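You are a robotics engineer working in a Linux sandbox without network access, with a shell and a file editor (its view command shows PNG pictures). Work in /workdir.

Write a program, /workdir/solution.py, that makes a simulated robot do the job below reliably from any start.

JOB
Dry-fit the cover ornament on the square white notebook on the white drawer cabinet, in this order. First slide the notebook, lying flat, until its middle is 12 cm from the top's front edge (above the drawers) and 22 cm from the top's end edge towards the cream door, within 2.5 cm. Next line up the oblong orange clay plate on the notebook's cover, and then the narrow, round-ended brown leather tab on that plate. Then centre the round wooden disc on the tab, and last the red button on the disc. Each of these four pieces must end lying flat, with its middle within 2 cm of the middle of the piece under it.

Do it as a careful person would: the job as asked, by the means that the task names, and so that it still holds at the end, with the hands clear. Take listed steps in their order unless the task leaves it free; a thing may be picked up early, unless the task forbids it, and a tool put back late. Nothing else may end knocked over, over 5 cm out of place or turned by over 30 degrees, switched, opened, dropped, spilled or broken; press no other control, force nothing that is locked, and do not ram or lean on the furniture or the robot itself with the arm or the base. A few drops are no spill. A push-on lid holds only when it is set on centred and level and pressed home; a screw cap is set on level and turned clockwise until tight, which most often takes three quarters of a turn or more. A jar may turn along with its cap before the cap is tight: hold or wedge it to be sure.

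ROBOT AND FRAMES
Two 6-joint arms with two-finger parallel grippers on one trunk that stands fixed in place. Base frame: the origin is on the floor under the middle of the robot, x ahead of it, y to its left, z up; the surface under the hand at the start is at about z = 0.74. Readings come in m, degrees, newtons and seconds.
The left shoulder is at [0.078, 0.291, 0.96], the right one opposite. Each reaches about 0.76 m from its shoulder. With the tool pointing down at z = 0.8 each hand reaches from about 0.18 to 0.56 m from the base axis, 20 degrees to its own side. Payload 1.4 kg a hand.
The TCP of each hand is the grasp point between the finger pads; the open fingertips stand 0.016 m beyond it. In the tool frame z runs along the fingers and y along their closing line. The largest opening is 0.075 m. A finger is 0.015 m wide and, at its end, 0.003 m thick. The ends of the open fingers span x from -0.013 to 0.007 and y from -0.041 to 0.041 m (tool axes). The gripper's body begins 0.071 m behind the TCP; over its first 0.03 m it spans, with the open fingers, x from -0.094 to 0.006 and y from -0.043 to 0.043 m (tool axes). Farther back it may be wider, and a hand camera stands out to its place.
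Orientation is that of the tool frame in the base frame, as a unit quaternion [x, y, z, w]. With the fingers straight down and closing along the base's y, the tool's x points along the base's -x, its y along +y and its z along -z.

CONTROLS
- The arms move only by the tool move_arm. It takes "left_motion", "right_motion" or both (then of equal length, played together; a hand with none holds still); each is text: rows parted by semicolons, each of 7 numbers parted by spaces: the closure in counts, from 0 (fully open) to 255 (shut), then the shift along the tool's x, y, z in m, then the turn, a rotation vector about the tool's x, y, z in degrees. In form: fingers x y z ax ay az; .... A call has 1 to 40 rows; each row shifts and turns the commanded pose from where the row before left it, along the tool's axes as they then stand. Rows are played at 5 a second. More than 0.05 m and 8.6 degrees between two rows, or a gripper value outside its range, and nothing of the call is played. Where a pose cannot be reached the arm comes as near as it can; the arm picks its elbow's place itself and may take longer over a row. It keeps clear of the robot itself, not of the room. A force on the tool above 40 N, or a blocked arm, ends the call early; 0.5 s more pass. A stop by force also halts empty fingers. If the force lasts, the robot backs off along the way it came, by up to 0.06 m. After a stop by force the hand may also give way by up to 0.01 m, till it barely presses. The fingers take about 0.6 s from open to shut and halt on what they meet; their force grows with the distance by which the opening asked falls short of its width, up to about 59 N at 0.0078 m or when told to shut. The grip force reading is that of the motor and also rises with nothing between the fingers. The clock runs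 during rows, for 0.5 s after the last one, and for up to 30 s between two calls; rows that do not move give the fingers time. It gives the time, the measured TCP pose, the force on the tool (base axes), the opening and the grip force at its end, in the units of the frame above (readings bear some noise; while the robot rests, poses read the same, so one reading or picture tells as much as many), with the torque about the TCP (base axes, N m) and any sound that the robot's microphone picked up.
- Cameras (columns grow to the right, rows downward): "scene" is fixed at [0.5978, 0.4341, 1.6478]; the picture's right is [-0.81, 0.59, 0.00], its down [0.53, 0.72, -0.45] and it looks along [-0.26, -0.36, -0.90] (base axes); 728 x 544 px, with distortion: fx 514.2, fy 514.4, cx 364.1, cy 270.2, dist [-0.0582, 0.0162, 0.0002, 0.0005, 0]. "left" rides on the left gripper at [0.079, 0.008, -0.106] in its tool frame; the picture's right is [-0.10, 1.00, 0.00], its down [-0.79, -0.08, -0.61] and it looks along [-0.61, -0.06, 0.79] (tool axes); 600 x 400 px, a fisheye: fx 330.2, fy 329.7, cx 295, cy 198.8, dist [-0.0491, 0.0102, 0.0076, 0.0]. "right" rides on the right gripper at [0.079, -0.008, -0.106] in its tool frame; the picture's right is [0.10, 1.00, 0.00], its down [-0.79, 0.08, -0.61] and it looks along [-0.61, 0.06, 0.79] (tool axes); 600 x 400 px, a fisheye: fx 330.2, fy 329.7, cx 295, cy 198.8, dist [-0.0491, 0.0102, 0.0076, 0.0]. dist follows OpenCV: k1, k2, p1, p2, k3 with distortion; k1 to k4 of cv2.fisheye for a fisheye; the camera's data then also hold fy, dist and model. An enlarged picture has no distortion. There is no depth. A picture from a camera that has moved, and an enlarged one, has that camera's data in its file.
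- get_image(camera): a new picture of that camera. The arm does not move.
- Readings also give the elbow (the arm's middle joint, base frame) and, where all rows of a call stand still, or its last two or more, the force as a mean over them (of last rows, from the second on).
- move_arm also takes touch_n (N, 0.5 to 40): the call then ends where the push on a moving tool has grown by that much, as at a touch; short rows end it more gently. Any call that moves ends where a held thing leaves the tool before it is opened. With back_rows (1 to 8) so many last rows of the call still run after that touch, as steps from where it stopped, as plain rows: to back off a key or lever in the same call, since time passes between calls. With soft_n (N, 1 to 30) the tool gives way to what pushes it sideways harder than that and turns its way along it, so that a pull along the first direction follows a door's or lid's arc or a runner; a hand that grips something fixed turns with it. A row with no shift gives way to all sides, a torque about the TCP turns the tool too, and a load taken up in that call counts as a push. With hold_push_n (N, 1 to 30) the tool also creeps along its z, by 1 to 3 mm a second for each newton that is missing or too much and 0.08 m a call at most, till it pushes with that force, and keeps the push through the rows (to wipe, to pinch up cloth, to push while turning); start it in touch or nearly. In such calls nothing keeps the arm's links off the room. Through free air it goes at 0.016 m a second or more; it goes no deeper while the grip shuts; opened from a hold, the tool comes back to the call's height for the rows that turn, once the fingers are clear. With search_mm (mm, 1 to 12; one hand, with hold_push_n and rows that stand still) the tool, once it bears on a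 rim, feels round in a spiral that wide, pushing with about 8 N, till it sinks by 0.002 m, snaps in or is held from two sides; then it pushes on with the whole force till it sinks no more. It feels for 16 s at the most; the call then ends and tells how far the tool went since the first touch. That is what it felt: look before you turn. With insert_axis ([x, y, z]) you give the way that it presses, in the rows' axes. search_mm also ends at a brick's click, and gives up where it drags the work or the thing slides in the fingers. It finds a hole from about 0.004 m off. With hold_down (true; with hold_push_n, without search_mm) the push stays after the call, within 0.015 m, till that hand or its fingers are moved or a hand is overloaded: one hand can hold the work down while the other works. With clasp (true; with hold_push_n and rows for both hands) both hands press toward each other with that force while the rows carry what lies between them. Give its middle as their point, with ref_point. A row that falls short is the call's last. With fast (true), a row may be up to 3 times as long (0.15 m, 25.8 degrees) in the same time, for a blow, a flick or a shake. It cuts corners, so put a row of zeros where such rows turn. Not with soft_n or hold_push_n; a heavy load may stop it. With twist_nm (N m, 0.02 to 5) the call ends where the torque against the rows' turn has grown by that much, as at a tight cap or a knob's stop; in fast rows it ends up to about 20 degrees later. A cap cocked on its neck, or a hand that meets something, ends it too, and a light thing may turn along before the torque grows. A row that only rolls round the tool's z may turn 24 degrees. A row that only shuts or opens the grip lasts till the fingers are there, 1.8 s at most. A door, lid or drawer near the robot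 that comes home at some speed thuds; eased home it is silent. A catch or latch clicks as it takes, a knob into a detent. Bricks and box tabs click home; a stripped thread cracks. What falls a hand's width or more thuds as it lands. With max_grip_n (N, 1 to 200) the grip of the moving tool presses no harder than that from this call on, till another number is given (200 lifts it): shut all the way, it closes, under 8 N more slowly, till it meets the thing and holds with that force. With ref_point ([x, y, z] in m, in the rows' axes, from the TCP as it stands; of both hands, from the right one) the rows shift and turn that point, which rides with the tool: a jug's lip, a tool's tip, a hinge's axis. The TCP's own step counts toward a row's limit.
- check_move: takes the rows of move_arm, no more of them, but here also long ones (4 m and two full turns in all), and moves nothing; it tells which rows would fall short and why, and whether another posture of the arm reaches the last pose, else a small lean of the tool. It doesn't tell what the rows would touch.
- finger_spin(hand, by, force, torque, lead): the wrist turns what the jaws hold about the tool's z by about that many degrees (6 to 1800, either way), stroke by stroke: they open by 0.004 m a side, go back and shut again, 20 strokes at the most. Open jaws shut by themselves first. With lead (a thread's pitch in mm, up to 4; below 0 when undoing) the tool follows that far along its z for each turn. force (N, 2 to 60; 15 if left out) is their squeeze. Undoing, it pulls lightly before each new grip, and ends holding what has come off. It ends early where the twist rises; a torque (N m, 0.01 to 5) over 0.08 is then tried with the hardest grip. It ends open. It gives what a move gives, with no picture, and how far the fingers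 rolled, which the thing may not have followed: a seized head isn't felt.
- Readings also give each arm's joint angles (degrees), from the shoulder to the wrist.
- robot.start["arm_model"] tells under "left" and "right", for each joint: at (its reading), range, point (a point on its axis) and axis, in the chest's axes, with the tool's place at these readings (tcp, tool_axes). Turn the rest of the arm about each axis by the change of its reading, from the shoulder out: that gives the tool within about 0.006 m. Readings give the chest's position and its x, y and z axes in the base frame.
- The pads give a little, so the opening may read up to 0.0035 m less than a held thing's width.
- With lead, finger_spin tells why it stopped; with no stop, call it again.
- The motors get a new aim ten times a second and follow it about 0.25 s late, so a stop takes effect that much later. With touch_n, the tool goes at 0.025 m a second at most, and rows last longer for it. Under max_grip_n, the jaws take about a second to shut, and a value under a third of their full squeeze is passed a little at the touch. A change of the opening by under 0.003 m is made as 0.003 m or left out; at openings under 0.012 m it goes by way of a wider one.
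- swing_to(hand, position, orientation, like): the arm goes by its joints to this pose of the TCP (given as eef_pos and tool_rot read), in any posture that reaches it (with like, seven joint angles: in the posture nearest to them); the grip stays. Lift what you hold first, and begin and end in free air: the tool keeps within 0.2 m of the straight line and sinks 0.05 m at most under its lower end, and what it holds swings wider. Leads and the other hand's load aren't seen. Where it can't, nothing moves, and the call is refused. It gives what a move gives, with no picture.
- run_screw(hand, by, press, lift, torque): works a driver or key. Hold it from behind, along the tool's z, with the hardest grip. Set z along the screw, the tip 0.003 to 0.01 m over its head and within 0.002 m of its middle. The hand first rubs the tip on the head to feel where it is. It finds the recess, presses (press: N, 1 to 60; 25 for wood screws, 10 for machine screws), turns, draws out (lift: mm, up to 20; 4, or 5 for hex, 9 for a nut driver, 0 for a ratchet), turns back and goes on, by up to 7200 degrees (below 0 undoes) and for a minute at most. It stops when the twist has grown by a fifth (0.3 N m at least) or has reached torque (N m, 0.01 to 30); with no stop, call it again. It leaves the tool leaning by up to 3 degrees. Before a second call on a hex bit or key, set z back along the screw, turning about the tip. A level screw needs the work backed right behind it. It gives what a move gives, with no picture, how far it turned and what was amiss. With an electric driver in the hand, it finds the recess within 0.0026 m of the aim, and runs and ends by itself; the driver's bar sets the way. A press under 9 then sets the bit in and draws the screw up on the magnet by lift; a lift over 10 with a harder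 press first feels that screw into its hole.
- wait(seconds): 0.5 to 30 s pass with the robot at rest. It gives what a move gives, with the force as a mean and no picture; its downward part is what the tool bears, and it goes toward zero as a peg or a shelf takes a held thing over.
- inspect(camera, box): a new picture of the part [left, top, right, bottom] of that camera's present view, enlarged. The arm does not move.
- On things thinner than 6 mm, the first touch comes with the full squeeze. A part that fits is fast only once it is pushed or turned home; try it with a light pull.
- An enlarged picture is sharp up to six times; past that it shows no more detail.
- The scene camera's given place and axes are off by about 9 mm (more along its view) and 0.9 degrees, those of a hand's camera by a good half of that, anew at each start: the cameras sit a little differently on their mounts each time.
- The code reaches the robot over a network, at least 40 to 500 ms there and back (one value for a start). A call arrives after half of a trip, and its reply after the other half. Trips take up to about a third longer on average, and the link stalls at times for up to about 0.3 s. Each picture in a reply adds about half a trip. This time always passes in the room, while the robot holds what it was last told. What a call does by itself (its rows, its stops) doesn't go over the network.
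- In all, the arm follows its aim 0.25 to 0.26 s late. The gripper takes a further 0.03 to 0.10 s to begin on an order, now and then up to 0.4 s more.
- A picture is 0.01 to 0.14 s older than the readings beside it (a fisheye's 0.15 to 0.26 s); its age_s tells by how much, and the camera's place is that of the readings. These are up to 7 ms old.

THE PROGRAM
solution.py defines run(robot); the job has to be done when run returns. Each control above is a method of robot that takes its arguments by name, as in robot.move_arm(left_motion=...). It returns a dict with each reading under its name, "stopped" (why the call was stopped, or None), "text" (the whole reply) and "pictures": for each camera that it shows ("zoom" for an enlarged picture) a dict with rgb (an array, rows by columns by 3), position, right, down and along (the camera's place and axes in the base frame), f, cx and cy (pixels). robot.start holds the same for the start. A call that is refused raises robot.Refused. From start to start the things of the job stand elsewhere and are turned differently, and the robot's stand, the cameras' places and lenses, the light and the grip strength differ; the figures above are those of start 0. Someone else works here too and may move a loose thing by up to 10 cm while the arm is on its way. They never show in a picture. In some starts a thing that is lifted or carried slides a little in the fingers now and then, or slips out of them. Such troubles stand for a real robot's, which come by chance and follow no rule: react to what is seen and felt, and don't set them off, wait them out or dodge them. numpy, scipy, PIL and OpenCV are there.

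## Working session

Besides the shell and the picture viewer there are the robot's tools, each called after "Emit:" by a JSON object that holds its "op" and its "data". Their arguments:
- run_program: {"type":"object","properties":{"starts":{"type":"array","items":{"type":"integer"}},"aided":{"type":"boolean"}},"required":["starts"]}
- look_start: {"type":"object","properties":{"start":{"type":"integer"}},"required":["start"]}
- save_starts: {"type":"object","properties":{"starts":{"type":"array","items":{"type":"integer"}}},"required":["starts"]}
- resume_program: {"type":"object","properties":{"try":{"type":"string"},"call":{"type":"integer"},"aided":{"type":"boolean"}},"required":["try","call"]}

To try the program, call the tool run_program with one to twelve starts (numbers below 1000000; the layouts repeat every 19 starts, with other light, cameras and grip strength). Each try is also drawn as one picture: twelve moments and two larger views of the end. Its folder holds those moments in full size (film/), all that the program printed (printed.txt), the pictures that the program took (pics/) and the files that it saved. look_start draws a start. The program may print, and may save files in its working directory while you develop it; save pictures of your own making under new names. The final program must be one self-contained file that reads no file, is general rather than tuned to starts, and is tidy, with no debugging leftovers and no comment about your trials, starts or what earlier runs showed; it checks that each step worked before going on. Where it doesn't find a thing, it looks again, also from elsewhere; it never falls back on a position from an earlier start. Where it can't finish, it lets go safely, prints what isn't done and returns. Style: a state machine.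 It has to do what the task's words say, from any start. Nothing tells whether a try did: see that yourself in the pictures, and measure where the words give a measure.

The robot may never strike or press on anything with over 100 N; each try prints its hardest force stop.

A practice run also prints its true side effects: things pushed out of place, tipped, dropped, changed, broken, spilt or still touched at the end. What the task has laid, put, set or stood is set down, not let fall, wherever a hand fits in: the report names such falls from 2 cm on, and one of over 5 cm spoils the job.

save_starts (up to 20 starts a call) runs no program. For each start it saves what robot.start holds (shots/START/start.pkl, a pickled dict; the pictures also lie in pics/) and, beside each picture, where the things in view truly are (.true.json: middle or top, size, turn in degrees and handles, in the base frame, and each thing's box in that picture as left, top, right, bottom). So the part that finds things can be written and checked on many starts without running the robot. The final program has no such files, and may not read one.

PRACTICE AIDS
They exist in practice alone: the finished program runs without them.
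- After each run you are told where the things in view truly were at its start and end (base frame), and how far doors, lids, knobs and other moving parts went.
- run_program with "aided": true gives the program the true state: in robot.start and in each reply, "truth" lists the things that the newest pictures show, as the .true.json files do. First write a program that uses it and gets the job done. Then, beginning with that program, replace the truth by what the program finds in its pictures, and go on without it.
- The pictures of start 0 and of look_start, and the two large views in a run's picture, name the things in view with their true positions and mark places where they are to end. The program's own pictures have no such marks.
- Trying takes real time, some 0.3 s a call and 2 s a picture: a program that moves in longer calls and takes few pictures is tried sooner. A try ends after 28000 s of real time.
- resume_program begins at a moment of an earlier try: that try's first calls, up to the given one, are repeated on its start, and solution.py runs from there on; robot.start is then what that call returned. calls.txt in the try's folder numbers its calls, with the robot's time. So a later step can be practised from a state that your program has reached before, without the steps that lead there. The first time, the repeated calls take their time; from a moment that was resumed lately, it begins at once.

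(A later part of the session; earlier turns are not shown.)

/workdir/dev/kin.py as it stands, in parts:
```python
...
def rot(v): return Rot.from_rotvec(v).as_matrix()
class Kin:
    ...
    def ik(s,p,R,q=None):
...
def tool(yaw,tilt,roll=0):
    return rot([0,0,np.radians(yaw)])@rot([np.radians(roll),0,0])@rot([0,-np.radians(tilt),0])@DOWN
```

```bash
cd /workdir/dev && cat > explib.py <<'E'
import pickle
class Rig:
    def __init__(s,robot):
        s.r=robot; s.last=robot.start; s.log=[('start',{},robot.start)]
        s.cmd={h:(np.array(s.last[h+'_eef_pos']),Rot.from_quat(s.last[h+'_tool_rot']).as_matrix()) for h in ('left','right')}
        s.grip={'left':0,'right':0}
    def meas(s,h): return np.array(s.last[h+'_eef_pos']),Rot.from_quat(s.last[h+'_tool_rot']).as_matrix()
    def call(s,name,tag='',**kw):
        r=getattr(s.r,name)(**kw)
        s.log.append((name,dict(kw,tag=tag,cmd=dict(s.cmd)),r))
        if 'left_eef_pos' in r: s.last=r
        return r
    def goto(s,h,p,R=None,grip=None,step=0.03,still=0,tag='',**kw):
        p0,R0=s.cmd[h]; p=np.array(p,float); R=R0 if R is None else R
        if grip is not None: s.grip[h]=grip
        rv=Rot.from_matrix(R0.T@R).as_rotvec()
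        n=int(max(1,np.ceil(np.linalg.norm(p-p0)/step),np.ceil(np.degrees(np.linalg.norm(rv))/6)))
        rows=[];Rc=R0
        for i in range(n):
            d=Rc.T@(p-p0)/n; rows.append([s.grip[h],*d,*np.degrees(rv/n)]); Rc=Rc@rot(rv/n)
        rows+=[[s.grip[h],0,0,0,0,0,0]]*still
        s.cmd[h]=(p,R)
        r=s.call('move_arm',tag,**{h+'_motion':'; '.join('%d '%x[0]+' '.join('%.5f'%v for v in x[1:]) for x in rows)},**kw)
        pm,Rm=s.meas(h)
        print(tag,h,'t',r['t'],'cmd',p.round(4),'err mm',((pm-p)*1000).round(1),'deg',np.degrees(Rot.from_matrix(Rm@R.T).as_rotvec()).round(1),'F',r[h+'_contact_force'],'gap',r[h+'_finger_gap'],r[h+'_finger_force'],r['stopped'],list(r.get('pictures',{})))
        return r
    def save(s):
        pickle.dump(s.log,open('log.pkl','wb'))
E
cat > exp1.py <<'E'
def run(robot):
    g=Rig(robot)
    try:
        r=g.goto('right',g.cmd['right'][0],tag='zero'); print(r['text'])
        g.goto('right',g.cmd['right'][0],tag='zero')
        g.goto('left',[.3,.42,.98],tool(0,0),tag='park')
        for p,R in [([.36,-.17,.92],tool(0,0)),([.36,-.12,.86],tool(0,0)),([.40,-.15,.82],tool(0,0)),([.42,-.15,.82],tool(0,20)),([.36,-.17,.92],tool(0,0)),([.36,-.17,.92],tool(25,0)),([.36,-.17,.92],tool(-25,0)),([.36,-.17,.92],tool(0,0,12)),([.40,-.05,.86],tool(0,15)),([.40,-.13,.92],tool(0,-15))]:
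            g.goto('right',p,R,tag='view')
            r=g.call('get_image','img',camera='right')
        print(r['text'])
        g.goto('right',[.36,-.03,.80],tool(0,0),tag='over')
        g.goto('right',[.36,-.03,.78],tool(0,0),tag='over')
        for z in np.arange(.776,.735,-.004):
            g.goto('right',[.36,-.03,z],tag='down',still=2)
        g.goto('right',[.36,-.03,.80],tag='up')
        r=g.goto('right',[.36,-.03,.735],tag='touch',touch_n=3,step=.004); print(r['text'])
        g.cmd['right']=g.meas('right')
        g.goto('right',g.cmd['right'][0],tag='zero',still=2)
        g.goto('right',g.cmd['right'][0]+[0,0,.05],tag='up')
        print(g.r.check_move(right_motion='0 -0.3 0 0 0 0 0')['text'])
    finally:
        g.save()
E
cat kin.py explib.py exp1.py > ../solution.py
```

```text
(no output)
```

Emit:
{"op": "run_program", "data": {"starts": [0], "aided": true}}

```text
start 0: the program ran to its end; ended at 39 s after 41 calls; force stops 0; side effects: none; picture: runs/003_start0/film.png
truly, at the start (base frame, m): notebook middle [0.512, 0.142, 0.75], turned -180.0 degrees; side cabinet top top [0.512, -0.1, 0.74], turned -90.0 degrees; polymer clay slab middle [0.43, -0.127, 0.744], turned 180.0 degrees; stiff leather tab middle [0.446, -0.191, 0.741], turned 180.0 degrees; wooden magnet blank middle [0.589, -0.128, 0.744], turned -160.0 degrees; coat button middle [0.323, 0.236, 0.742], turned 127.0 degrees; typewriter q key middle [0.423, -0.267, 0.778], slid to -0.0 (shut 0.0, open 0.003); typewriter a key middle [0.408, -0.267, 0.772], slid to -0.0 (shut 0.0, open 0.003); typewriter w key middle [0.419, -0.278, 0.778], slid to -0.0 (shut 0.0, open 0.003); typewriter s key middle [0.403, -0.279, 0.772], slid to -0.0 (shut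 0.0, open 0.003); typewriter e key middle [0.414, -0.29, 0.778], slid to -0.0 (shut 0.0, open 0.003); typewriter z key middle [0.389, -0.273, 0.766], slid to -0.0 (shut 0.0, open 0.003); typewriter d key middle [0.398, -0.291, 0.772], slid to -0.0 (shut 0.0, open 0.003); typewriter r key middle [0.409, -0.302, 0.778], slid to -0.0 (shut 0.0, open 0.003); typewriter x key middle [0.385, -0.285, 0.766], slid to -0.0 (shut 0.0, open 0.003); typewriter f key middle [0.393, -0.303, 0.772], slid to -0.0 (shut 0.0, open 0.003)
truly, at the end (base frame, m): notebook middle [0.512, 0.142, 0.75], turned -180.0 degrees; side cabinet top top [0.512, -0.1, 0.74], turned -90.0 degrees; polymer clay slab middle [0.43, -0.127, 0.744], turned 180.0 degrees; stiff leather tab middle [0.446, -0.191, 0.741], turned 180.0 degrees; wooden magnet blank middle [0.589, -0.128, 0.744], turned -160.0 degrees; coat button middle [0.323, 0.236, 0.742], turned 127.0 degrees; typewriter a key middle [0.408, -0.267, 0.772], slid to -0.0 (shut 0.0, open 0.003); typewriter q key middle [0.423, -0.267, 0.778], slid to -0.0 (shut 0.0, open 0.003); typewriter z key middle [0.389, -0.273, 0.766], slid to -0.0 (shut 0.0, open 0.003); washi drawer middle [0.456, 0.082, 0.61], slid to 0.0 (shut 0.0, open 0.3); typewriter s key middle [0.403, -0.279, 0.772], slid to -0.0 (shut 0.0, open 0.003); typewriter w key middle [0.419, -0.278, 0.778], slid to -0.0 (shut 0.0, open 0.003); typewriter x key middle [0.385, -0.285, 0.766], slid to -0.0 (shut 0.0, open 0.003); typewriter d key middle [0.398, -0.291, 0.772], slid to -0.0 (shut 0.0, open 0.003); typewriter e key middle [0.414, -0.29, 0.778], slid to -0.0 (shut 0.0, open 0.003); typewriter c key middle [0.38, -0.297, 0.766], slid to -0.0 (shut 0.0, open 0.003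)
truly, parts that move: typewriter q key slides from 0 (shut) to 3 (open) mm: -0 at the start, -0 to -0 on the way, -0 at the end; typewriter a key slides from 0 (shut) to 3 (open) mm: -0 at the start, -0 to -0 on the way, -0 at the end; typewriter w key slides from 0 (shut) to 3 (open) mm: -0 at the start, -0 to -0 on the way, -0 at the end; typewriter s key slides from 0 (shut) to 3 (open) mm: -0 at the start, -0 to -0 on the way, -0 at the end; typewriter e key slides from 0 (shut) to 3 (open) mm: -0 at the start, -0 to -0 on the way, -0 at the end; typewriter z key slides from 0 (shut) to 3 (open) mm: -0 at the start, -0 to -0 on the way, -0 at the end; typewriter d key slides from 0 (shut) to 3 (open) mm: -0 at the start, -0 to -0 on the way, -0 at the end; typewriter r key slides from 0 (shut) to 3 (open) mm: -0 at the start, -0 to -0 on the way, -0 at the end
 -3.   0.1] F [-2.5, -1.4, 3.4] gap 0.075 0.2 None []
down right t 30.1 cmd [ 0.36  -0.03   0.752] err mm [ 9.3 10.   6.6] deg [ 0.5 -3.   0. ] F [-3.1, -2.1, 6.0] gap 0.075 0.1 None []
down right t 31.2 cmd [ 0.36  -0.03   0.748] err mm [ 9.3 10.  10.4] deg [ 0.5 -3.   0. ] F [-3.0, -2.0, 8.0] gap 0.075 0.0 None []
down right t 32.4 cmd [ 0.36  -0.03   0.744] err mm [ 9.3  9.8 14.1] deg [ 0.5 -2.9  0. ] F [-3.6, -2.7, 10.3] gap 0.075 0.0 None []
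down right t 33.5 cmd [ 0.36 -0.03  0.74] err mm [ 9.1 10.  17.9] deg [ 0.5 -2.9  0. ] F [-4.1, -3.4, 12.1] gap 0.075 0.1 None []
down right t 34.7 cmd [ 0.36  -0.03   0.736] err mm [ 9.2 10.  21.7] deg [ 0.2 -2.7  0. ] F [-1.6, -0.7, 13.5] gap 0.075 0.2 None []
up right t 35.8 cmd [ 0.36 -0.03  0.8 ] err mm [  3.9   6.8 -18.4] deg [-0.2 -2.2  0.2] F [0.0, 0.0, -3.1] gap 0.075 0.1 None []
touch right t 36.8 cmd [ 0.36  -0.03   0.735] err mm [ 4.3  6.1 46.3] deg [-0.2 -2.2  0.1] F [-0.9, -0.2, -0.3] gap 0.075 0.1 stopped in row 2 (right hand): the force on the tool changed by as much as was asked; the commanded pose now lies on the row's line, as far along as the tool got []
t: 36.8
left_eef_pos: [0.2992, 0.4199, 0.9805]
left_tool_rot: [-0.003, 1.0, 0.005, -0.002]
left_contact_force: [0.2, -0.2, 0.5]
left_torque: [0.0, 0.02, 0.01]
left_finger_gap: 0.075
left_finger_force: 0.0
left_joint angles: [-22.7, 7.7, 0.0, 96.3, 76.0, 90.6, -22.4]
left_elbow: [0.1109, 0.3211, 1.2222]
right_eef_pos: [0.3643, -0.0239, 0.7813]
right_tool_rot: [-0.001, 1.0, -0.002, 0.019]
right_contact_force: [-0.9, -0.2, -0.3]
right_torque: [0.0, -0.01, 0.01]
right_finger_gap: 0.075
right_finger_force: 0.1
right_joint angles: [39.0, 47.3, 0.0, 83.8, 47.3, 91.5, 38.9]
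right_elbow: [0.226, -0.1651, 1.1391]
right joints allow a turn about the tool's z of: [80.0, -160.0]
chest position: [-0.0002, 0.0, 0.9603]
chest axes: [[1.0, 0.0, 0.0], [0.0, 1.0, 0.0], [0.0, 0.0, 1.0]]
stopped in row 2 (right hand): the force on the tool changed by as much as was asked; the commanded pose now lies on the row's line, as far along as the tool got
zero right t 37.9 cmd [ 0.3643 -0.0239  0.7813] err mm [0. 0. 0.] deg [0. 0. 0.] F [0.4, -0.2, 0.7] gap 0.075 0.1 None []
up right t 38.9 cmd [ 0.3643 -0.0239  0.8313] err mm [-3.5 -1.7 -6.7] deg [-0.5  0.7  0.2] F [-1.1, -1.8, -1.9] gap 0.075 0.1 None []
right hand would fall short: row 1 (row 1: joint 4 at its end (1 is at the shoulder); short by 0.193 m and 0.0 degrees; no clear posture reaches the last pose from here)
```

```bash
cd /workdir/runs/003_start0; ls . pics | head -40; grep -E "^(zero|park|view|over|down)" printed.txt | cut -c1-170; head -20 calls.txt | cut -c1-200
```

```text
.:
calls.txt
film
film.png
log.pkl
pics
printed.txt
solution.py

pics:
000_left.json
000_left.png
000_right.json
000_right.png
000_scene.json
000_scene.png
005_right.json
005_right.png
008_right.json
008_right.png
010_right.json
010_right.png
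012_right.json
012_right.png
014_right.json
014_right.png
017_right.json
017_right.png
019_right.json
019_right.png
021_right.json
021_right.png
024_right.json
024_right.png
026_right.json
026_right.png
zero right t 0.8 cmd [ 0.3933 -0.2061  0.9166] err mm [0.1 0.  0. ] deg [0. 0. 0.] F [-0.1, -0.8, 0.1] gap 0.075 0.2 None []
zero right t 1.5 cmd [ 0.3933 -0.2061  0.9166] err mm [0.1 0.  0. ] deg [0. 0. 0.] F [-0.5, 0.8, -0.3] gap 0.075 0.1 None []
park left t 3.9 cmd [0.3  0.42 0.98] err mm [-1.6 -0.3  0.3] deg [0.5 0.5 0.2] F [-5.7, -3.8, -3.0] gap 0.075 0.0 None []
view right t 4.8 cmd [ 0.36 -0.17  0.92] err mm [ 0.9  0.7 -2.4] deg [0.1 0.5 0.3] F [2.7, 0.8, 0.7] gap 0.075 0.1 None []
view right t 6.1 cmd [ 0.36 -0.12  0.86] err mm [-0.9  2.8  5.5] deg [ 0.7 -0.3  0.3] F [-3.6, -2.2, 1.3] gap 0.075 0.0 None []
view right t 7.3 cmd [ 0.4  -0.15  0.82] err mm [-5.   1.6  3.6] deg [ 0.3  0.2 -0.1] F [-5.7, -2.4, 0.8] gap 0.075 0.0 None []
view right t 8.8 cmd [ 0.42 -0.15  0.82] err mm [-1.1 -0.2 -3.9] deg [-0.1  0.7  0.1] F [6.2, 2.0, -1.0] gap 0.075 0.1 None []
view right t 10.2 cmd [ 0.36 -0.17  0.92] err mm [-1.7  1.  -4.8] deg [-0.7  0.7  0. ] F [3.0, 1.4, -0.9] gap 0.075 0.1 None []
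view right t 11.9 cmd [ 0.36 -0.17  0.92] err mm [-0.9 -1.1 -0.4] deg [-0.2  0.3 -0.8] F [-0.6, -1.0, -0.8] gap 0.075 0.1 None []
view right t 14.4 cmd [ 0.36 -0.17  0.92] err mm [-0.7  1.  -1.5] deg [-0.1  0.5  0.8] F [1.0, 1.1, -0.2] gap 0.075 0.1 None []
view right t 16.0 cmd [ 0.36 -0.17  0.92] err mm [ 0.2 -0.1 -1.9] deg [-0.5  0.4 -0.4] F [3.4, 1.2, -0.1] gap 0.075 0.0 None []
view right t 17.7 cmd [ 0.4  -0.05  0.86] err mm [-3.5 -2.3  2.7] deg [-0.   0.3  0.1] F [-6.2, -6.2, -0.2] gap 0.075 0.1 None []
view right t 19.3 cmd [ 0.4  -0.13  0.92] err mm [-1.1  6.1 -3.9] deg [-0.5 -3.7 -0.4] F [-6.5, -2.3, -1.7] gap 0.075 0.0 None []
over right t 21.2 cmd [ 0.36 -0.03  0.8 ] err mm [10.  11.1 -3.8] deg [ 0.7 -3.3  0.1] F [0.9, -0.4, 3.1] gap 0.075 0.0 None []
over right t 21.9 cmd [ 0.36 -0.03  0.78] err mm [ 8.3  9.5 -5.1] deg [ 0.5 -3.   0.1] F [-0.1, 0.3, 2.0] gap 0.075 0.0 None []
down right t 23.1 cmd [ 0.36  -0.03   0.776] err mm [ 8.   9.5 -5.2] deg [ 0.5 -2.9  0.1] F [-1.0, -1.3, 1.0] gap 0.075 0.1 None []
down right t 24.2 cmd [ 0.36  -0.03   0.772] err mm [ 8.3  9.3 -4.9] deg [ 0.3 -2.6  0.1] F [-2.8, -1.4, 1.5] gap 0.075 0.1 None []
down right t 25.4 cmd [ 0.36  -0.03   0.768] err mm [10.  10.8 -4.3] deg [ 0.6 -3.1  0. ] F [-0.7, -0.1, 2.2] gap 0.075 0.2 None []
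down right t 26.6 cmd [ 0.36  -0.03   0.764] err mm [ 9.2 10.4 -4.4] deg [ 0.5 -3.   0. ] F [-0.1, 0.8, 0.8] gap 0.075 0.1 None []
down right t 27.7 cmd [ 0.36 -0.03  0.76] err mm [ 9.4 10.  -1.1] deg [ 0.5 -3.   0. ] F [-3.0, -2.0, 3.0] gap 0.075 0.1 None []
down right t 28.9 cmd [ 0.36  -0.03   0.756] err mm [ 9.1 10.4  2.8] deg [ 0.5 -3.   0.1] F [-2.5, -1.4, 3.4] gap 0.075 0.2 None []
down right t 30.1 cmd [ 0.36  -0.03   0.752] err mm [ 9.3 10.   6.6] deg [ 0.5 -3.   0. ] F [-3.1, -2.1, 6.0] gap 0.075 0.1 None []
down right t 31.2 cmd [ 0.36  -0.03   0.748] err mm [ 9.3 10.  10.4] deg [ 0.5 -3.   0. ] F [-3.0, -2.0, 8.0] gap 0.075 0.0 None []
down right t 32.4 cmd [ 0.36  -0.03   0.744] err mm [ 9.3  9.8 14.1] deg [ 0.5 -2.9  0. ] F [-3.6, -2.7, 10.3] gap 0.075 0.0 None []
down right t 33.5 cmd [ 0.36 -0.03  0.74] err mm [ 9.1 10.  17.9] deg [ 0.5 -2.9  0. ] F [-4.1, -3.4, 12.1] gap 0.075 0.1 None []
down right t 34.7 cmd [ 0.36  -0.03   0.736] err mm [ 9.2 10.  21.7] deg [ 0.2 -2.7  0. ] F [-1.6, -0.7, 13.5] gap 0.075 0.2 None []
zero right t 37.9 cmd [ 0.3643 -0.0239  0.7813] err mm [0. 0. 0.] deg [0. 0. 0.] F [0.4, -0.2, 0.7] gap 0.075 0.1 None []
1 0.8 s move_arm
2 1.5 s move_arm
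3 3.9 s move_arm
4 4.8 s move_arm
5 4.9 s get_image
6 6.1 s move_arm
7 6.1 s get_image
8 7.3 s move_arm
9 7.4 s get_image
10 8.8 s move_arm
11 8.9 s get_image
12 10.2 s move_arm
13 10.3 s get_image
14 11.9 s move_arm
15 12.0 s get_image
16 14.4 s move_arm
17 14.4 s get_image
18 16.0 s move_arm
19 16.1 s get_image
20 17.7 s move_arm
```

```bash
cd /workdir/dev && cat > truepose.py <<'E'
import numpy as np,pickle
from scipy.optimize import least_squares
from kin import *
def proj(P,pic,R=None,c=None):
    R=np.array([pic['right'],pic['down'],pic['along']]).T if R is None else R
    c=np.array(pic['position']) if c is None else c
    X=(np.asarray(P)-c)@R
    k=pic.get('dist',np.zeros(5))
    if pic.get('model')=='fisheye':
        r=np.hypot(X[...,0],X[...,1]); th=np.arctan2(r,X[...,2]); d=th*(1+k[0]*th**2+k[1]*th**4+k[2]*th**6+k[3]*th**8)/np.maximum(r,1e-9)
        x,y=X[...,0]*d,X[...,1]*d
    else:
        x,y=X[...,0]/X[...,2],X[...,1]/X[...,2]; r2=x*x+y*y; d=1+k[0]*r2+k[1]*r2**2+k[4]*r2**3
        x,y=x*d+2*k[2]*x*y+k[3]*(r2+2*x*x),y*d+k[2]*(r2+2*y*y)+2*k[3]*x*y
    return np.stack([pic['f']*x+pic['cx'],pic.get('fy',pic['f'])*y+pic['cy']],-1)
def corners(t):
    s=np.array(t['size'])/2; c=np.array([[a,b,d] for a in(-1,1) for b in(-1,1) for d in(-1,1)])*s
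    return c@rot([0,0,np.radians(t['yaw'])]).T+t['centre']
def truepose(pic,truth):
    R0=Rot.from_matrix(np.array([pic['right'],pic['down'],pic['along']]).T).as_matrix(); c0=np.array(pic['position'])
    H,W=pic['rgb'].shape[:2]
    def res(x):
        R=rot(x[3:])@R0;c=c0+x[:3];o=[]
        for t in truth:
            if 'box' not in t: continue
            b=np.array(t['box'],float)
            if 'size' in t:
                u=proj(corners(t),pic,R,c); m=np.r_[u.min(0),u.max(0)]; ok=(b>1)&(b<[W-2,H-2,W-2,H-2]); o+=list((m-b)[ok])
            elif 'key' in t['name']:
                u=proj(np.array(t['centre']),pic,R,c); o+=list(.5*(u-(b[:2]+b[2:])/2))
        return np.r_[o,x*1e-1]
    r=least_squares(res,np.zeros(6),loss='soft_l1')
    return c0+r.x[:3],rot(r.x[3:])@R0,r.x,np.sqrt(np.mean(r.fun**2)),len(r.fun)-6
E
python3 - <<'E'
import sys; sys.path.insert(0,'/workdir/dev')
from truepose import *
import json
np.set_printoptions(precision=1,suppress=True,linewidth=200)
L=pickle.load(open('/workdir/runs/003_start0/log.pkl','rb'))
last=None
for n,kw,r in L:
    if 'right_eef_pos' in r: last=r
    if n=='get_image':
        if last is L[4][2]: print(r.keys(), type(r['truth']), str(r['truth'])[:300])
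        pic=r['pictures']['right']; tr=r['truth']
        tr=tr['things'] if isinstance(tr,dict) else tr
        c,R,x,e,k=truepose(pic,tr)
        p=np.array(last['right_eef_pos']); dt=c+rot(x[3:])@(p-pic['position'])-p
        print(np.array(last['right_joint angles']),'dcam',x[:3]*1000,'drot',np.degrees(x[3:]),'dtcp',dt*1000,'rms %.2f'%e,k)
for s in range(19):
    d=pickle.load(open(f'/workdir/shots/{s}/start.pkl','rb'))
    o=''
    for cam in ['right','scene']:
        pic=d['pictures'][cam]; tr=json.load(open(f'/workdir/shots/{s}/pics/000_{cam}.true.json'))['things']
        c,R,x,e,k=truepose(pic,tr); p=np.array(d['right_eef_pos']); dt=c+rot(x[3:])@(p-pic['position'])-p
        o+=f" {cam} dcam {x[:3]*1000} drot {np.degrees(x[3:])} "+(f"dtcp {dt*1000}" if cam=='right' else '')+' rms %.2f'%e
    print(s,o)
E
```

```text
dict_keys(['stopped', 'text', 'taken', 'truth', 'pictures']) <class 'list'> [{'name': 'notebook', 'centre': [0.512, 0.142, 0.75], 'size': [0.16, 0.16, 0.02], 'yaw': -180.0, 'tilt': 0, 'foot_top_z': [0.74, 0.76]}, {'name': 'side cabinet top', 'top': [0.512, -0.1, 0.74], 'size': [0.72, 0.395], 'yaw': -90.0}, {'name': 'polymer clay slab', 'centre': [0.43, -0.127, 0.744], 'size
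[20.7 22.9  0.  91.3 66.2 89.7 20.4] dcam [0. 0. 0.] drot [0. 0. 0.] dtcp [0. 0. 0.] rms 0.00 0
[27.9 29.1  0.  94.2 56.  89.6 27.7] dcam [0. 0. 0.] drot [0. 0. 0.] dtcp [0. 0. 0.] rms 0.00 0
[21.6 37.2  0.  91.5 51.3 89.7 21.8] dcam [0. 0. 0.] drot [0. 0. 0.] dtcp [0. 0. 0.] rms 0.00 0
[ 23.5  27.4   0.  109.2  25.5  97.6  22.1] dcam [0. 0. 0.] drot [0. 0. 0.] dtcp [0. 0. 0.] rms 0.00 0
[21.1 22.9  0.  91.9 66.1 90.4 21.2] dcam [0. 0. 0.] drot [0. 0. 0.] dtcp [0. 0. 0.] rms 0.00 0
[23.4 22.9  0.  90.8 66.7 90.  -0.8] dcam [0. 0. 0.] drot [0. 0. 0.] dtcp [0. 0. 0.] rms 0.00 0
[18.4 20.5  0.  94.4 65.6 90.  42.7] dcam [0. 0. 0.] drot [0. 0. 0.] dtcp [0. 0. 0.] rms 0.00 0
[15.6 19.5  0.  96.6 61.  78.9 16.3] dcam [0. 0. 0.] drot [0. 0. 0.] dtcp [0. 0. 0.] rms 0.00 0
[36.3 32.6  0.  88.5 46.9 98.6 35.3] dcam [0. 0. 0.] drot [0. 0. 0.] dtcp [0. 0. 0.] rms 0.00 0
[23.1 46.8  0.  56.4 87.4 85.9 23.2] dcam [0. 0. 0.] drot [0. 0. 0.] dtcp [0. 0. 0.] rms 0.00 0
0  right dcam [-4.4 -7.   7.9] drot [ 2.2 -0.3  1.6] dtcp [-4.2 -0.6  8.8] rms 1.51 scene dcam [-4.4 -1.9 -3.5] drot [-0.4 -0.7 -0.6]  rms 1.70
1  right dcam [ 5.4  6.1 -0.3] drot [ 0.5 -0.7 -1.5] dtcp [6.9 5.  0.7] rms 2.18 scene dcam [  4.4 -19.2   0.2] drot [ 0.1 -0.7  0.1]  rms 1.27
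2  right dcam [ 6.5 -2.2  1.7] drot [-0.3  2.4 -1.9] dtcp [ 2.2 -5.2 -1.6] rms 2.22 scene dcam [14.4 -4.3 -2.6] drot [-0.7  0.4  0.4]  rms 0.86
3  right dcam [14.1  0.4 -1.4] drot [-3.5  5.4  1.3] dtcp [ 3.6 -4.6 -8.7] rms 6.06 scene dcam [-37.6   3.1 -13.1] drot [-0.3 -0.7 -0.3]  rms 6.23
4  right dcam [ 0.1 -2.7  1.2] drot [ 0.5 -0.7  0.4] dtcp [ 1.3 -1.1  2.3] rms 4.99 scene dcam [ 23.1 -19.9   1.2] drot [ 0.3  0.5 -0.4]  rms 1.84
5  right dcam [ 8.  -1.6 -7. ] drot [ 2.4  1.  -2. ] dtcp [ 6.6  0.1 -7.9] rms 3.31 scene dcam [-10.3  11.6  18.5] drot [ 0.  -0.6  0.4]  rms 1.70
6  right dcam [-5.4  6.3 -3.1] drot [-2.2 -0.9  0.2] dtcp [-3.8  2.6 -2.1] rms 2.42 scene dcam [-15.5  15.8  -5.7] drot [ 0.4 -0.9  0.9]  rms 1.50
7  right dcam [-7.7 -5.2  6.4] drot [-0.2 -0.3  2.4] dtcp [-7.5 -2.3  6.8] rms 1.75 scene dcam [ 7.3  8.  28.3] drot [-1.9 -0.2  0.6]  rms 1.46
8  right dcam [26.4 -6.5  3.5] drot [-0.2  4.1 -0.1] dtcp [18.7 -7.1 -2. ] rms 6.39 scene dcam [25.2  7.9 37.9] drot [-2.1  2.   0.7]  rms 1.53
9  right dcam [ 4.3  8.4 -2.1] drot [-0.4 -0.7 -3.3] dtcp [ 6.   3.1 -1.1] rms 2.37 scene dcam [-18.3  -8.1  31.7] drot [-2.  -1.6 -0.7]  rms 1.25
10  right dcam [ 0.1  2.  10.5] drot [ 0.7  1.8 -0.3] dtcp [-3.2  3.   8.2] rms 3.21 scene dcam [-4.5 10.2  3.8] drot [-0.8  0.9  0.1]  rms 1.32
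11  right dcam [-0.2  2.1  8.4] drot [-2.4  0.5  2.4] dtcp [-1.5  0.9  7.3] rms 3.17 scene dcam [19.1  2.  18.6] drot [-0.5  1.3  0.3]  rms 1.83
12  right dcam [  1.6   2.9 -10.6] drot [-1.5 -1.2 -1.3] dtcp [ 3.9 -1.6 -9. ] rms 10.09 scene dcam [-5.  -7.6  6.6] drot [ 1.2 -0.1  0.3]  rms 1.77
13  right dcam [ 4.9 -5.1 12.4] drot [-1.6  4.6  3. ] dtcp [-4.2 -4.3  6.1] rms 3.17 scene dcam [-21.9 -11.3   1.6] drot [-0.3  0.3 -1. ]  rms 1.44
14  right dcam [ 2.9 -0.8  4.2] drot [-0.1 -0.  -0.7] dtcp [ 3.  -1.9  4.2] rms 3.35 scene dcam [-11.1 -14.6  29.9] drot [ 1.1 -1.7 -0.8]  rms 1.79
15  right dcam [5.  6.2 2.9] drot [-0.3  0.4 -1.3] dtcp [4.4 3.9 2.3] rms 3.03 scene dcam [11.  -5.1 25.9] drot [-1.   0.8  0.4]  rms 1.30
16  right dcam [-6.9  1.8  3.3] drot [-0.7 -0.5 -3.4] dtcp [-5.6 -4.4  3.9] rms 2.32 scene dcam [-29.8 -32.2  34.5] drot [-1.5 -1.8  0.3]  rms 1.28
17  right dcam [ -1.4  -0.7 -10.2] drot [-3.6 -3.   4.7] dtcp [ 3.4 -0.5 -6.5] rms 6.40 scene dcam [-47.6 -18.   21.5] drot [ 0.3 -1.   0.8]  rms 1.86
18  right dcam [24.   6.7 38.5] drot [-3.   8.1  0.4] dtcp [ 8.6  1.5 28.2] rms 3.13 scene dcam [ 8.4 -8.6  3.2] drot [-0.2 -0.3  0.4]  rms 1.65
```

```bash
cd /workdir/runs/003_start0/pics; python3 - <<'E'
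import cv2,numpy as np
ims=[cv2.imread(f'{n}_right.png') for n in ['005','008','010','012','024','026']]
cv2.imwrite('/tmp/m0.png',np.vstack([np.hstack(ims[i:i+3]) for i in range(0,len(ims),3)]))
E
```

```text
(no output)
```

View /tmp/m0.png

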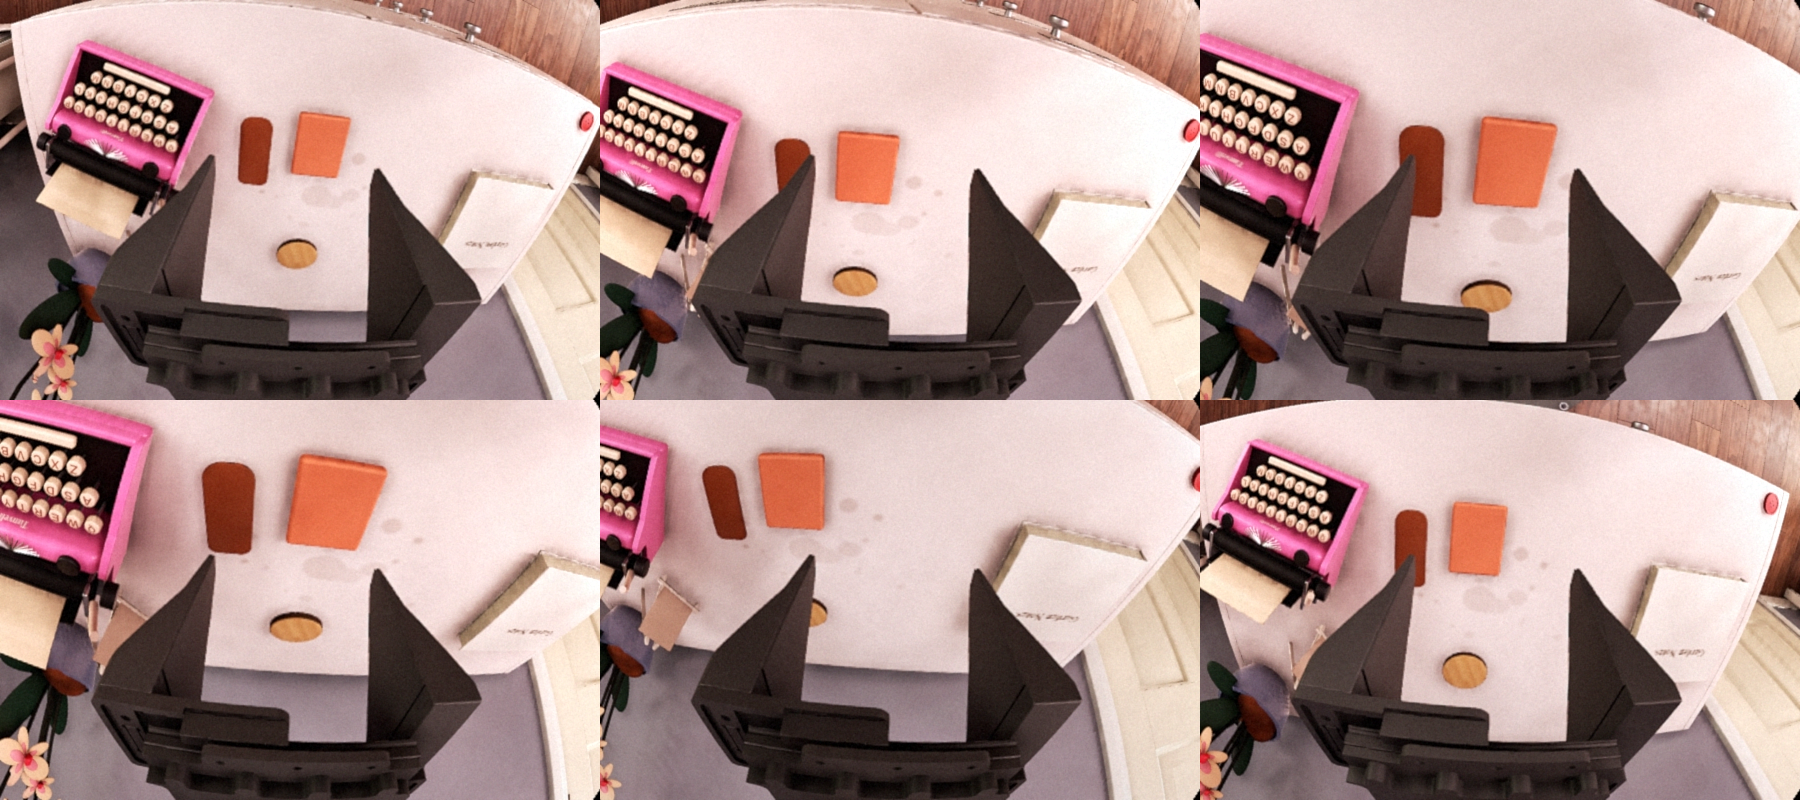

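```bash
cd /workdir/dev && python3 - <<'E'
from truepose import *
np.set_printoptions(precision=2,suppress=True,linewidth=200)
L=pickle.load(open('/workdir/runs/003_start0/log.pkl','rb'))
K=Kin(L[0][2],'right'); qp=K.at
for n,kw,r in L[1:]:
    if n!='move_arm' or 'right_motion' not in kw: continue
    qm=np.radians(np.array(r['right_joint angles'])[[0,1,3,4,5,6]])
    pm,Rm=np.array(r['right_eef_pos']),Rot.from_quat(r['right_tool_rot']).as_matrix()
    p,R,P,A=K.fk(qm); qc,e=K.ik(*kw['cmd']['right'],qm); q2,_=K.ik(pm,Rm,qm)
    J=np.vstack([np.cross(A,p-P).T,A.T]); tau=J.T@np.r_[r['right_contact_force'],r['right_torque']]
    print(kw['tag'],'fk',(p-pm)*1000,'dq',np.degrees(qm-qp).round(0),'err',np.degrees(q2-qc),'tau',tau); qp=qm
    if kw['tag']=='over': break
E
```

```text
zero fk [-0.01 -0.23  0.54] dq [-0. -0. -0.  0. -0. -0.] err [-0.    0.02 -0.03  0.01 -0.   -0.  ] tau [-0.25  0.    0.08  0.1   0.1  -0.04]
zero fk [-0.01 -0.23  0.54] dq [0. 0. 0. 0. 0. 0.] err [-0.    0.02 -0.03  0.01 -0.   -0.  ] tau [ 0.35  0.06  0.1   0.01 -0.12 -0.01]
view fk [-0.18  0.16  0.29] dq [ 7. -4.  6. -1.  0.  7.] err [-0.03  0.72 -0.38  0.05 -0.27 -0.37] tau [-0.06 -0.32 -0.93 -0.63 -0.   -0.02]
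view fk [-0.06 -0.08  0.53] dq [  7.   6.   3. -10.  -0.   7.] err [ 0.27 -0.83 -0.1   0.3  -0.45 -0.07] tau [ 0.03 -0.02  1.12  1.07 -0.   -0.13]
view fk [ 0.08 -0.53  0.44] dq [-6.  8. -3. -5.  0. -6.] err [ 0.29 -1.07  0.96  0.2  -0.4   0.4 ] tau [ 0.01  0.65  2.08  1.6  -0.05 -0.06]
view fk [-0.49 -0.16 -0.06] dq [  2. -10.  18. -26.   8.   0.] err [-0.03  0.72 -0.19  0.12 -0.17 -0.07] tau [-0.18 -0.48 -2.12 -1.44  0.06  0.05]
view fk [-0.19 -0.25  0.29] dq [ -2.  -4. -17.  41.  -7.  -1.] err [ 0.42  0.77  0.16 -0.04  0.39  0.42] tau [-0.    0.06 -0.84 -0.9  -0.01  0.09]
view fk [-0.36 -0.39  0.4 ] dq [  2.   0.  -1.   1.  -0. -22.] err [-0.17  0.08  0.04  0.23  0.04  0.59] tau [-0.26  0.3   0.45  0.21  0.1   0.01]
view fk [-0.12 -0.12  0.37] dq [-5. -2.  4. -1.  0. 44.] err [ 0.24  0.55 -0.33  0.29 -0.03 -0.52] tau [ 0.3   0.01 -0.33 -0.32 -0.08 -0.04]
view fk [-0.04 -0.4   0.53] dq [ -3.  -1.   2.  -5. -11. -26.] err [ 0.12  0.48 -0.21  0.15  0.42  0.52] tau [-0.17 -0.08 -0.99 -0.82  0.04  0.14]
view fk [ 0.19 -0.08  0.45] dq [ 21.  13.  -8. -14.  20.  19.] err [-0.04 -0.86  0.71  0.38 -0.19 -0.11] tau [-0.49  0.89  2.79  2.09  0.16 -0.32]
view fk [-0.09  0.03  0.27] dq [-13.  14. -32.  41. -13. -12.] err [ 1.34 -4.18  7.2  -0.75  1.5   2.1 ] tau [ 0.35  0.91  1.83  1.42  0.08 -0.08]
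over fk [-0.18 -0.3   0.32] dq [ 16.  -1.  26. -39.   6.  16.] err [ 0.91  0.59 -0.67 -2.94  1.55  0.75] tau [-0.33 -1.23 -0.72  0.04  0.05 -0.07]
```

```bash
cd /workdir/dev && cat > exp2.py <<'E'
TIP=np.array([0,0,.016])
def run(robot):
    g=Rig(robot); K={h:Kin(robot.start,h) for h in ('left','right')}
    def truth(name):
        return np.array([t for t in g.truth if name in t['name']][0].get('centre',0))
    def snap(h,tag,scene=False):
        r=g.call('get_image',tag,camera=h)
        if scene:
            r=g.call('get_image',tag,camera='scene'); g.truth=r['truth']+g.truth
            print('   truth',tag,[(t['name'].split()[-1],t['centre'],t['yaw'],t['tilt']) for t in r['truth'] if 'tilt' in t])
    def tip(h):
        p,R=g.meas(h); return p+R@TIP
    def go(h,p,R=None,fine=0,**kw):
        R=g.cmd[h][1] if R is None else R
        p=np.array(p)-R@TIP
        assert K[h].ik(p,R)[1]<1e-3
        g.goto(h,p,R,still=1,**kw); Rt=R
        for i in range(fine):
            pm,Rm=g.meas(h); e=p-pm
            if np.abs(e).max()<.0015: break
            g.goto(h,g.cmd[h][0]+e,Rt@Rm.T@g.cmd[h][1],tag='  fine',still=1)
    def touch(h,xy,depth=.003):
        for i in range(12):
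            t=tip(h); e=np.r_[np.array(xy)-t[:2],-.004]
            g.goto(h,g.cmd[h][0]+e*[.7,.7,1],tag='  touch',still=1)
            if t[2]-tip(h)[2]<.001 and g.meas(h)[0][2]-g.cmd[h][0][2]>.007: break
        print('   touched at',tip(h).round(4))
    def tilt_for(h,spots):
        for tl in range(0,45,5):
            if all(K[h].ik(np.r_[p[:2],.80]-tool(y,tl)@TIP,tool(y,tl))[0][2]>np.radians(38) for p,y in spots): return tl
    g.truth=robot.start['truth']
    try:
        top=np.array([t for t in g.truth if 'cabinet' in t['name']][0]['top']); goal=top+[-.099,.16,0]
        go('right',[.30,-.25,.92],tool(0,0),tag='park'); snap('right','park')
        go('left',[.36,goal[1]+.08,.92],tool(0,0),tag='look'); snap('left','look',True)
        nb=truth('notebook'); tl=tilt_for('left',[(nb,0),(goal,0)]); print('tilt',tl)
        go('left',[nb[0],nb[1],.82],tool(0,tl),tag='over'); snap('left','over')
        go('left',[nb[0],nb[1],.772],tag='over',fine=2); touch('left',nb[:2]); snap('left','touch')
        g.goto('left',g.cmd['left'][0]+[0,0,-.012],tag='press'); t0=tip('left')
        d=np.r_[(goal-nb)[:2],0]
        g.goto('left',g.cmd['left'][0]+d,tag='drag',step=.01,still=1); snap('left','dragged',True)
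        for i in range(2):
            e=t0+d-tip('left'); e[2]=0; g.goto('left',g.cmd['left'][0]+e,tag='drag',step=.01,still=1)
        p=g.meas('left')[0]; g.goto('left',np.r_[g.cmd['left'][0][:2],p[2]+.02],tag='lift',step=.01)
        go('left',[.36,goal[1]+.05,.90],tool(0,0),tag='look'); snap('left','look',True)
        go('left',[.28,.40,.92],tool(0,0),tag='park')
        under='notebook'; zu=.76
        for name,w,th in [('slab',.05,.008),('tab',.032,.002),('blank',.05,.008),('button',.03,.005)]:
            h='left' if name=='button' else 'right'
            p=truth(name); u=truth(under); sh=K[h].pt[0]
            yaws=[0,0] if name in('slab','tab') else [np.degrees(np.arctan2(q[1]-sh[1],q[0]-sh[0])) for q in (p,u)]
            tl=tilt_for(h,[(p,yaws[0]),(u,yaws[1])]); print('=====',name,'tilt',tl,yaws)
            op=int(max(0,255*(1-(w+.024)/.075)))
            go(h,[p[0],p[1],.83],tool(yaws[0],tl),grip=op,tag='over'); snap(h,'over '+name)
            go(h,[p[0],p[1],.765],tag='over',fine=3); snap(h,'low '+name)
            go(h,[p[0],p[1],.75],tag='over'); touch(h,p[:2]); snap(h,'down '+name)
            g.goto(h,g.cmd[h][0],grip=255,still=6,tag='grip',max_grip_n=20); snap(h,'grip '+name)
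            g.goto(h,g.cmd[h][0]+[0,0,.065],tag='lift',step=.015); snap(h,'lift '+name,True)
            go(h,[u[0],u[1],zu+.025],tool(yaws[1],tl),tag='carry',fine=3); snap(h,'carried '+name)
            go(h,[u[0],u[1],zu+.01],tag='lower'); touch(h,u[:2]); snap(h,'set '+name)
            g.goto(h,g.cmd[h][0]+[0,0,.005],tag='ease',still=1)
            g.goto(h,g.cmd[h][0],grip=int(255*(1-(w+.012)/.075)),still=4,tag='open')
            g.goto(h,g.cmd[h][0]+[0,0,.06],tag='lift',step=.01); snap(h,'left '+name,True)
            if name=='blank': go('right',[.30,-.25,.92],tool(0,0),tag='park',grip=0)
            under=name; zu+=th
        go('left',[.28,.40,.92],tool(0,0),tag='park',grip=0); snap('left','end',True)
        pic=robot.start['pictures']['scene']; X=(np.r_[goal[:2],.76]-pic['position']); u=pic['f']*X@pic['right']/(X@pic['along'])+pic['cx']; v=pic['f']*X@pic['down']/(X@pic['along'])+pic['cy']
        r=g.call('inspect','zoom',camera='scene',box=[int(u-80),int(v-60),int(u+80),int(v+60)]); print(r['text'],{a:(b if a!='rgb' else b.shape) for a,b in r['pictures']['zoom'].items()})
    finally:
        g.save()
E
cat kin.py explib.py exp2.py > ../solution.py
```

```text
(no output)
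```

Emit:
{"op": "run_program", "data": {"starts": [1], "aided": true}}

```text
start 1: the program crashed; ended at 146 s after 134 calls; force stops 0; side effects: none; picture: runs/004_start1/film.png
truly, at the start (base frame, m): notebook middle [0.53, 0.09, 0.75], turned 180.0 degrees; side cabinet top top [0.512, -0.15, 0.74], turned -90.0 degrees; polymer clay slab middle [0.511, -0.189, 0.744], turned 180.0 degrees; stiff leather tab middle [0.398, -0.239, 0.741], turned 180.0 degrees; wooden magnet blank middle [0.545, -0.063, 0.744], turned -95.0 degrees; coat button middle [0.319, 0.154, 0.742], turned -37.0 degrees; typewriter a key middle [0.408, -0.317, 0.772], slid to -0.0 (shut 0.0, open 0.003); typewriter z key middle [0.389, -0.323, 0.766], slid to -0.0 (shut 0.0, open 0.003); typewriter q key middle [0.423, -0.317, 0.778], slid to -0.0 (shut 0.0, open 0.003); typewriter s key middle [0.403, -0.329, 0.772], slid to -0.0 (shut 0.0, open 0.003); typewriter w key middle [0.419, -0.328, 0.778], slid to -0.0 (shut 0.0, open 0.003); typewriter x key middle [0.385, -0.335, 0.766], slid to -0.0 (shut 0.0, open 0.003); typewriter d key middle [0.398, -0.341, 0.772], slid to -0.0 (shut 0.0, open 0.003); typewriter e key middle [0.414, -0.34, 0.778], slid to -0.0 (shut 0.0, open 0.003); typewriter c key middle [0.38, -0.347, 0.766], slid to -0.0 (shut 0.0, open 0.003); typewriter f key middle [0.393, -0.353, 0.772], slid to -0.0 (shut 0.0, open 0.003)
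truly, at the end (base frame, m): notebook middle [0.414, 0.022, 0.75], turned -179.0 degrees; side cabinet top top [0.512, -0.15, 0.74], turned -90.0 degrees; polymer clay slab middle [0.505, -0.214, 0.744], turned -177.0 degrees; stiff leather tab middle [0.501, -0.214, 0.749], turned 179.0 degrees; wooden magnet blank middle [0.498, -0.215, 0.754], turned -91.0 degrees; coat button middle [0.319, 0.154, 0.742], turned -37.0 degrees; typewriter z key middle [0.389, -0.323, 0.766], slid to -0.0 (shut 0.0, open 0.003); typewriter a key middle [0.408, -0.317, 0.772], slid to -0.0 (shut 0.0, open 0.003); typewriter x key middle [0.385, -0.335, 0.766], slid to -0.0 (shut 0.0, open 0.003); typewriter s key middle [0.403, -0.329, 0.772], slid to -0.0 (shut 0.0, open 0.003); typewriter q key middle [0.423, -0.317, 0.778], slid to -0.0 (shut 0.0, open 0.003); typewriter d key middle [0.398, -0.341, 0.772], slid to -0.0 (shut 0.0, open 0.003); typewriter c key middle [0.38, -0.347, 0.766], slid to -0.0 (shut 0.0, open 0.003); typewriter w key middle [0.419, -0.328, 0.778], slid to -0.0 (shut 0.0, open 0.003); typewriter space bar middle [0.363, -0.354, 0.762], slid to -0.0 (shut 0.0, open 0.003); typewriter e key middle [0.414, -0.34, 0.778], slid to -0.0 (shut 0.0, open 0.003)
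truly, parts that move: typewriter a key slides from 0 (shut) to 3 (open) mm: -0 at the start, -0 to -0 on the way, -0 at the end; typewriter z key slides from 0 (shut) to 3 (open) mm: -0 at the start, -0 to -0 on the way, -0 at the end; typewriter q key slides from 0 (shut) to 3 (open) mm: -0 at the start, -0 to -0 on the way, -0 at the end; typewriter s key slides from 0 (shut) to 3 (open) mm: -0 at the start, -0 to -0 on the way, -0 at the end; typewriter w key slides from 0 (shut) to 3 (open) mm: -0 at the start, -0 to -0 on the way, -0 at the end; typewriter x key slides from 0 (shut) to 3 (open) mm: -0 at the start, -0 to -0 on the way, -0 at the end; typewriter d key slides from 0 (shut) to 3 (open) mm: -0 at the start, -0 to -0 on the way, -0 at the end; typewriter e key slides from 0 (shut) to 3 (open) mm: -0 at the start, -0 to -0 on the way, -0 at the end
.7714] err mm [ 4.2 -0.5  6.9] deg [-0.2 -0.5  0. ] F [-0.4, 0.0, 1.9] gap 0.0499 16.5 None []
  touch right t 134.4 cmd [ 0.4916 -0.2144  0.7674] err mm [ 3.3 -0.2  7.9] deg [-0.2 -0.5  0.1] F [-0.1, 0.2, 1.9] gap 0.0499 15.9 None []
  touch right t 135.5 cmd [ 0.4921 -0.2146  0.7634] err mm [3.  0.1 7.5] deg [-0.2 -0.5  0. ] F [-0.5, 0.4, 0.6] gap 0.0499 16.5 None []
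  touch right t 136.5 cmd [ 0.4924 -0.2148  0.7594] err mm [ 3.2 -0.2  7.9] deg [-0.2 -0.5  0. ] F [-0.3, 0.7, 1.6] gap 0.0499 16.3 None []
  touch right t 137.6 cmd [ 0.4924 -0.2148  0.7554] err mm [ 4.  -0.3 11.6] deg [-0.2 -0.7  0. ] F [-1.1, -0.5, 3.4] gap 0.0499 16.2 None []
   touched at [ 0.5009 -0.2142  0.7517]
ease right t 138.8 cmd [ 0.4924 -0.2148  0.7604] err mm [ 4.  -0.   6.8] deg [-0.2 -0.7  0. ] F [0.6, -0.5, 1.7] gap 0.0499 16.6 None []
open right t 140.7 cmd [ 0.4924 -0.2148  0.7604] err mm [2.6 0.2 4.8] deg [-0.2 -0.7  0.1] F [0.8, -0.2, 1.4] gap 0.0619 0.0 None []
lift right t 142.7 cmd [ 0.4924 -0.2148  0.8204] err mm [-2.9 -1.  -6.7] deg [-0.4  1.1  0. ] F [-0.6, -0.2, -2.7] gap 0.0619 0.0 None []
   truth left blank [('notebook', [0.414, 0.022, 0.75], -179.0, 0), ('slab', [0.505, -0.214, 0.744], -177.0, 0), ('tab', [0.501, -0.214, 0.749], 179.0, 0), ('blank', [0.498, -0.215, 0.754], -91.0, 0), ('button', [0.319, 0.154, 0.742], -37.0, 0), ('easel', [0.587, -0.362, 0.779], -150.0, 0)]
park right t 145.5 cmd [ 0.3   -0.25   0.936] err mm [ 2.7 -1.2  0. ] deg [ 0.1 -0.1  0.5] F [0.1, 0.6, 0.1] gap 0.0749 0.0 None []
===== button tilt None [np.float64(-29.40291016710335), np.float64(-49.627684468067336)]
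AttributeError: 'NoneType' object has no attribute 'radians'

The above exception was the direct cause of the following exception:

Traceback (most recent call last):
  File "solution.py", line 110, in run
    go(h,[p[0],p[1],.83],tool(yaws[0],tl),grip=op,tag='over'); snap(h,'over '+name)
                         ~~~~^^^^^^^^^^^^
  File "solution.py", line 28, in tool
    return rot([0,0,np.radians(yaw)])@rot([np.radians(roll),0,0])@rot([0,-np.radians(tilt),0])@DOWN
                                                                          ~~~~~~~~~~^^^^^^
TypeError: loop of ufunc does not support argument 0 of type NoneType which has no callable radians method
```

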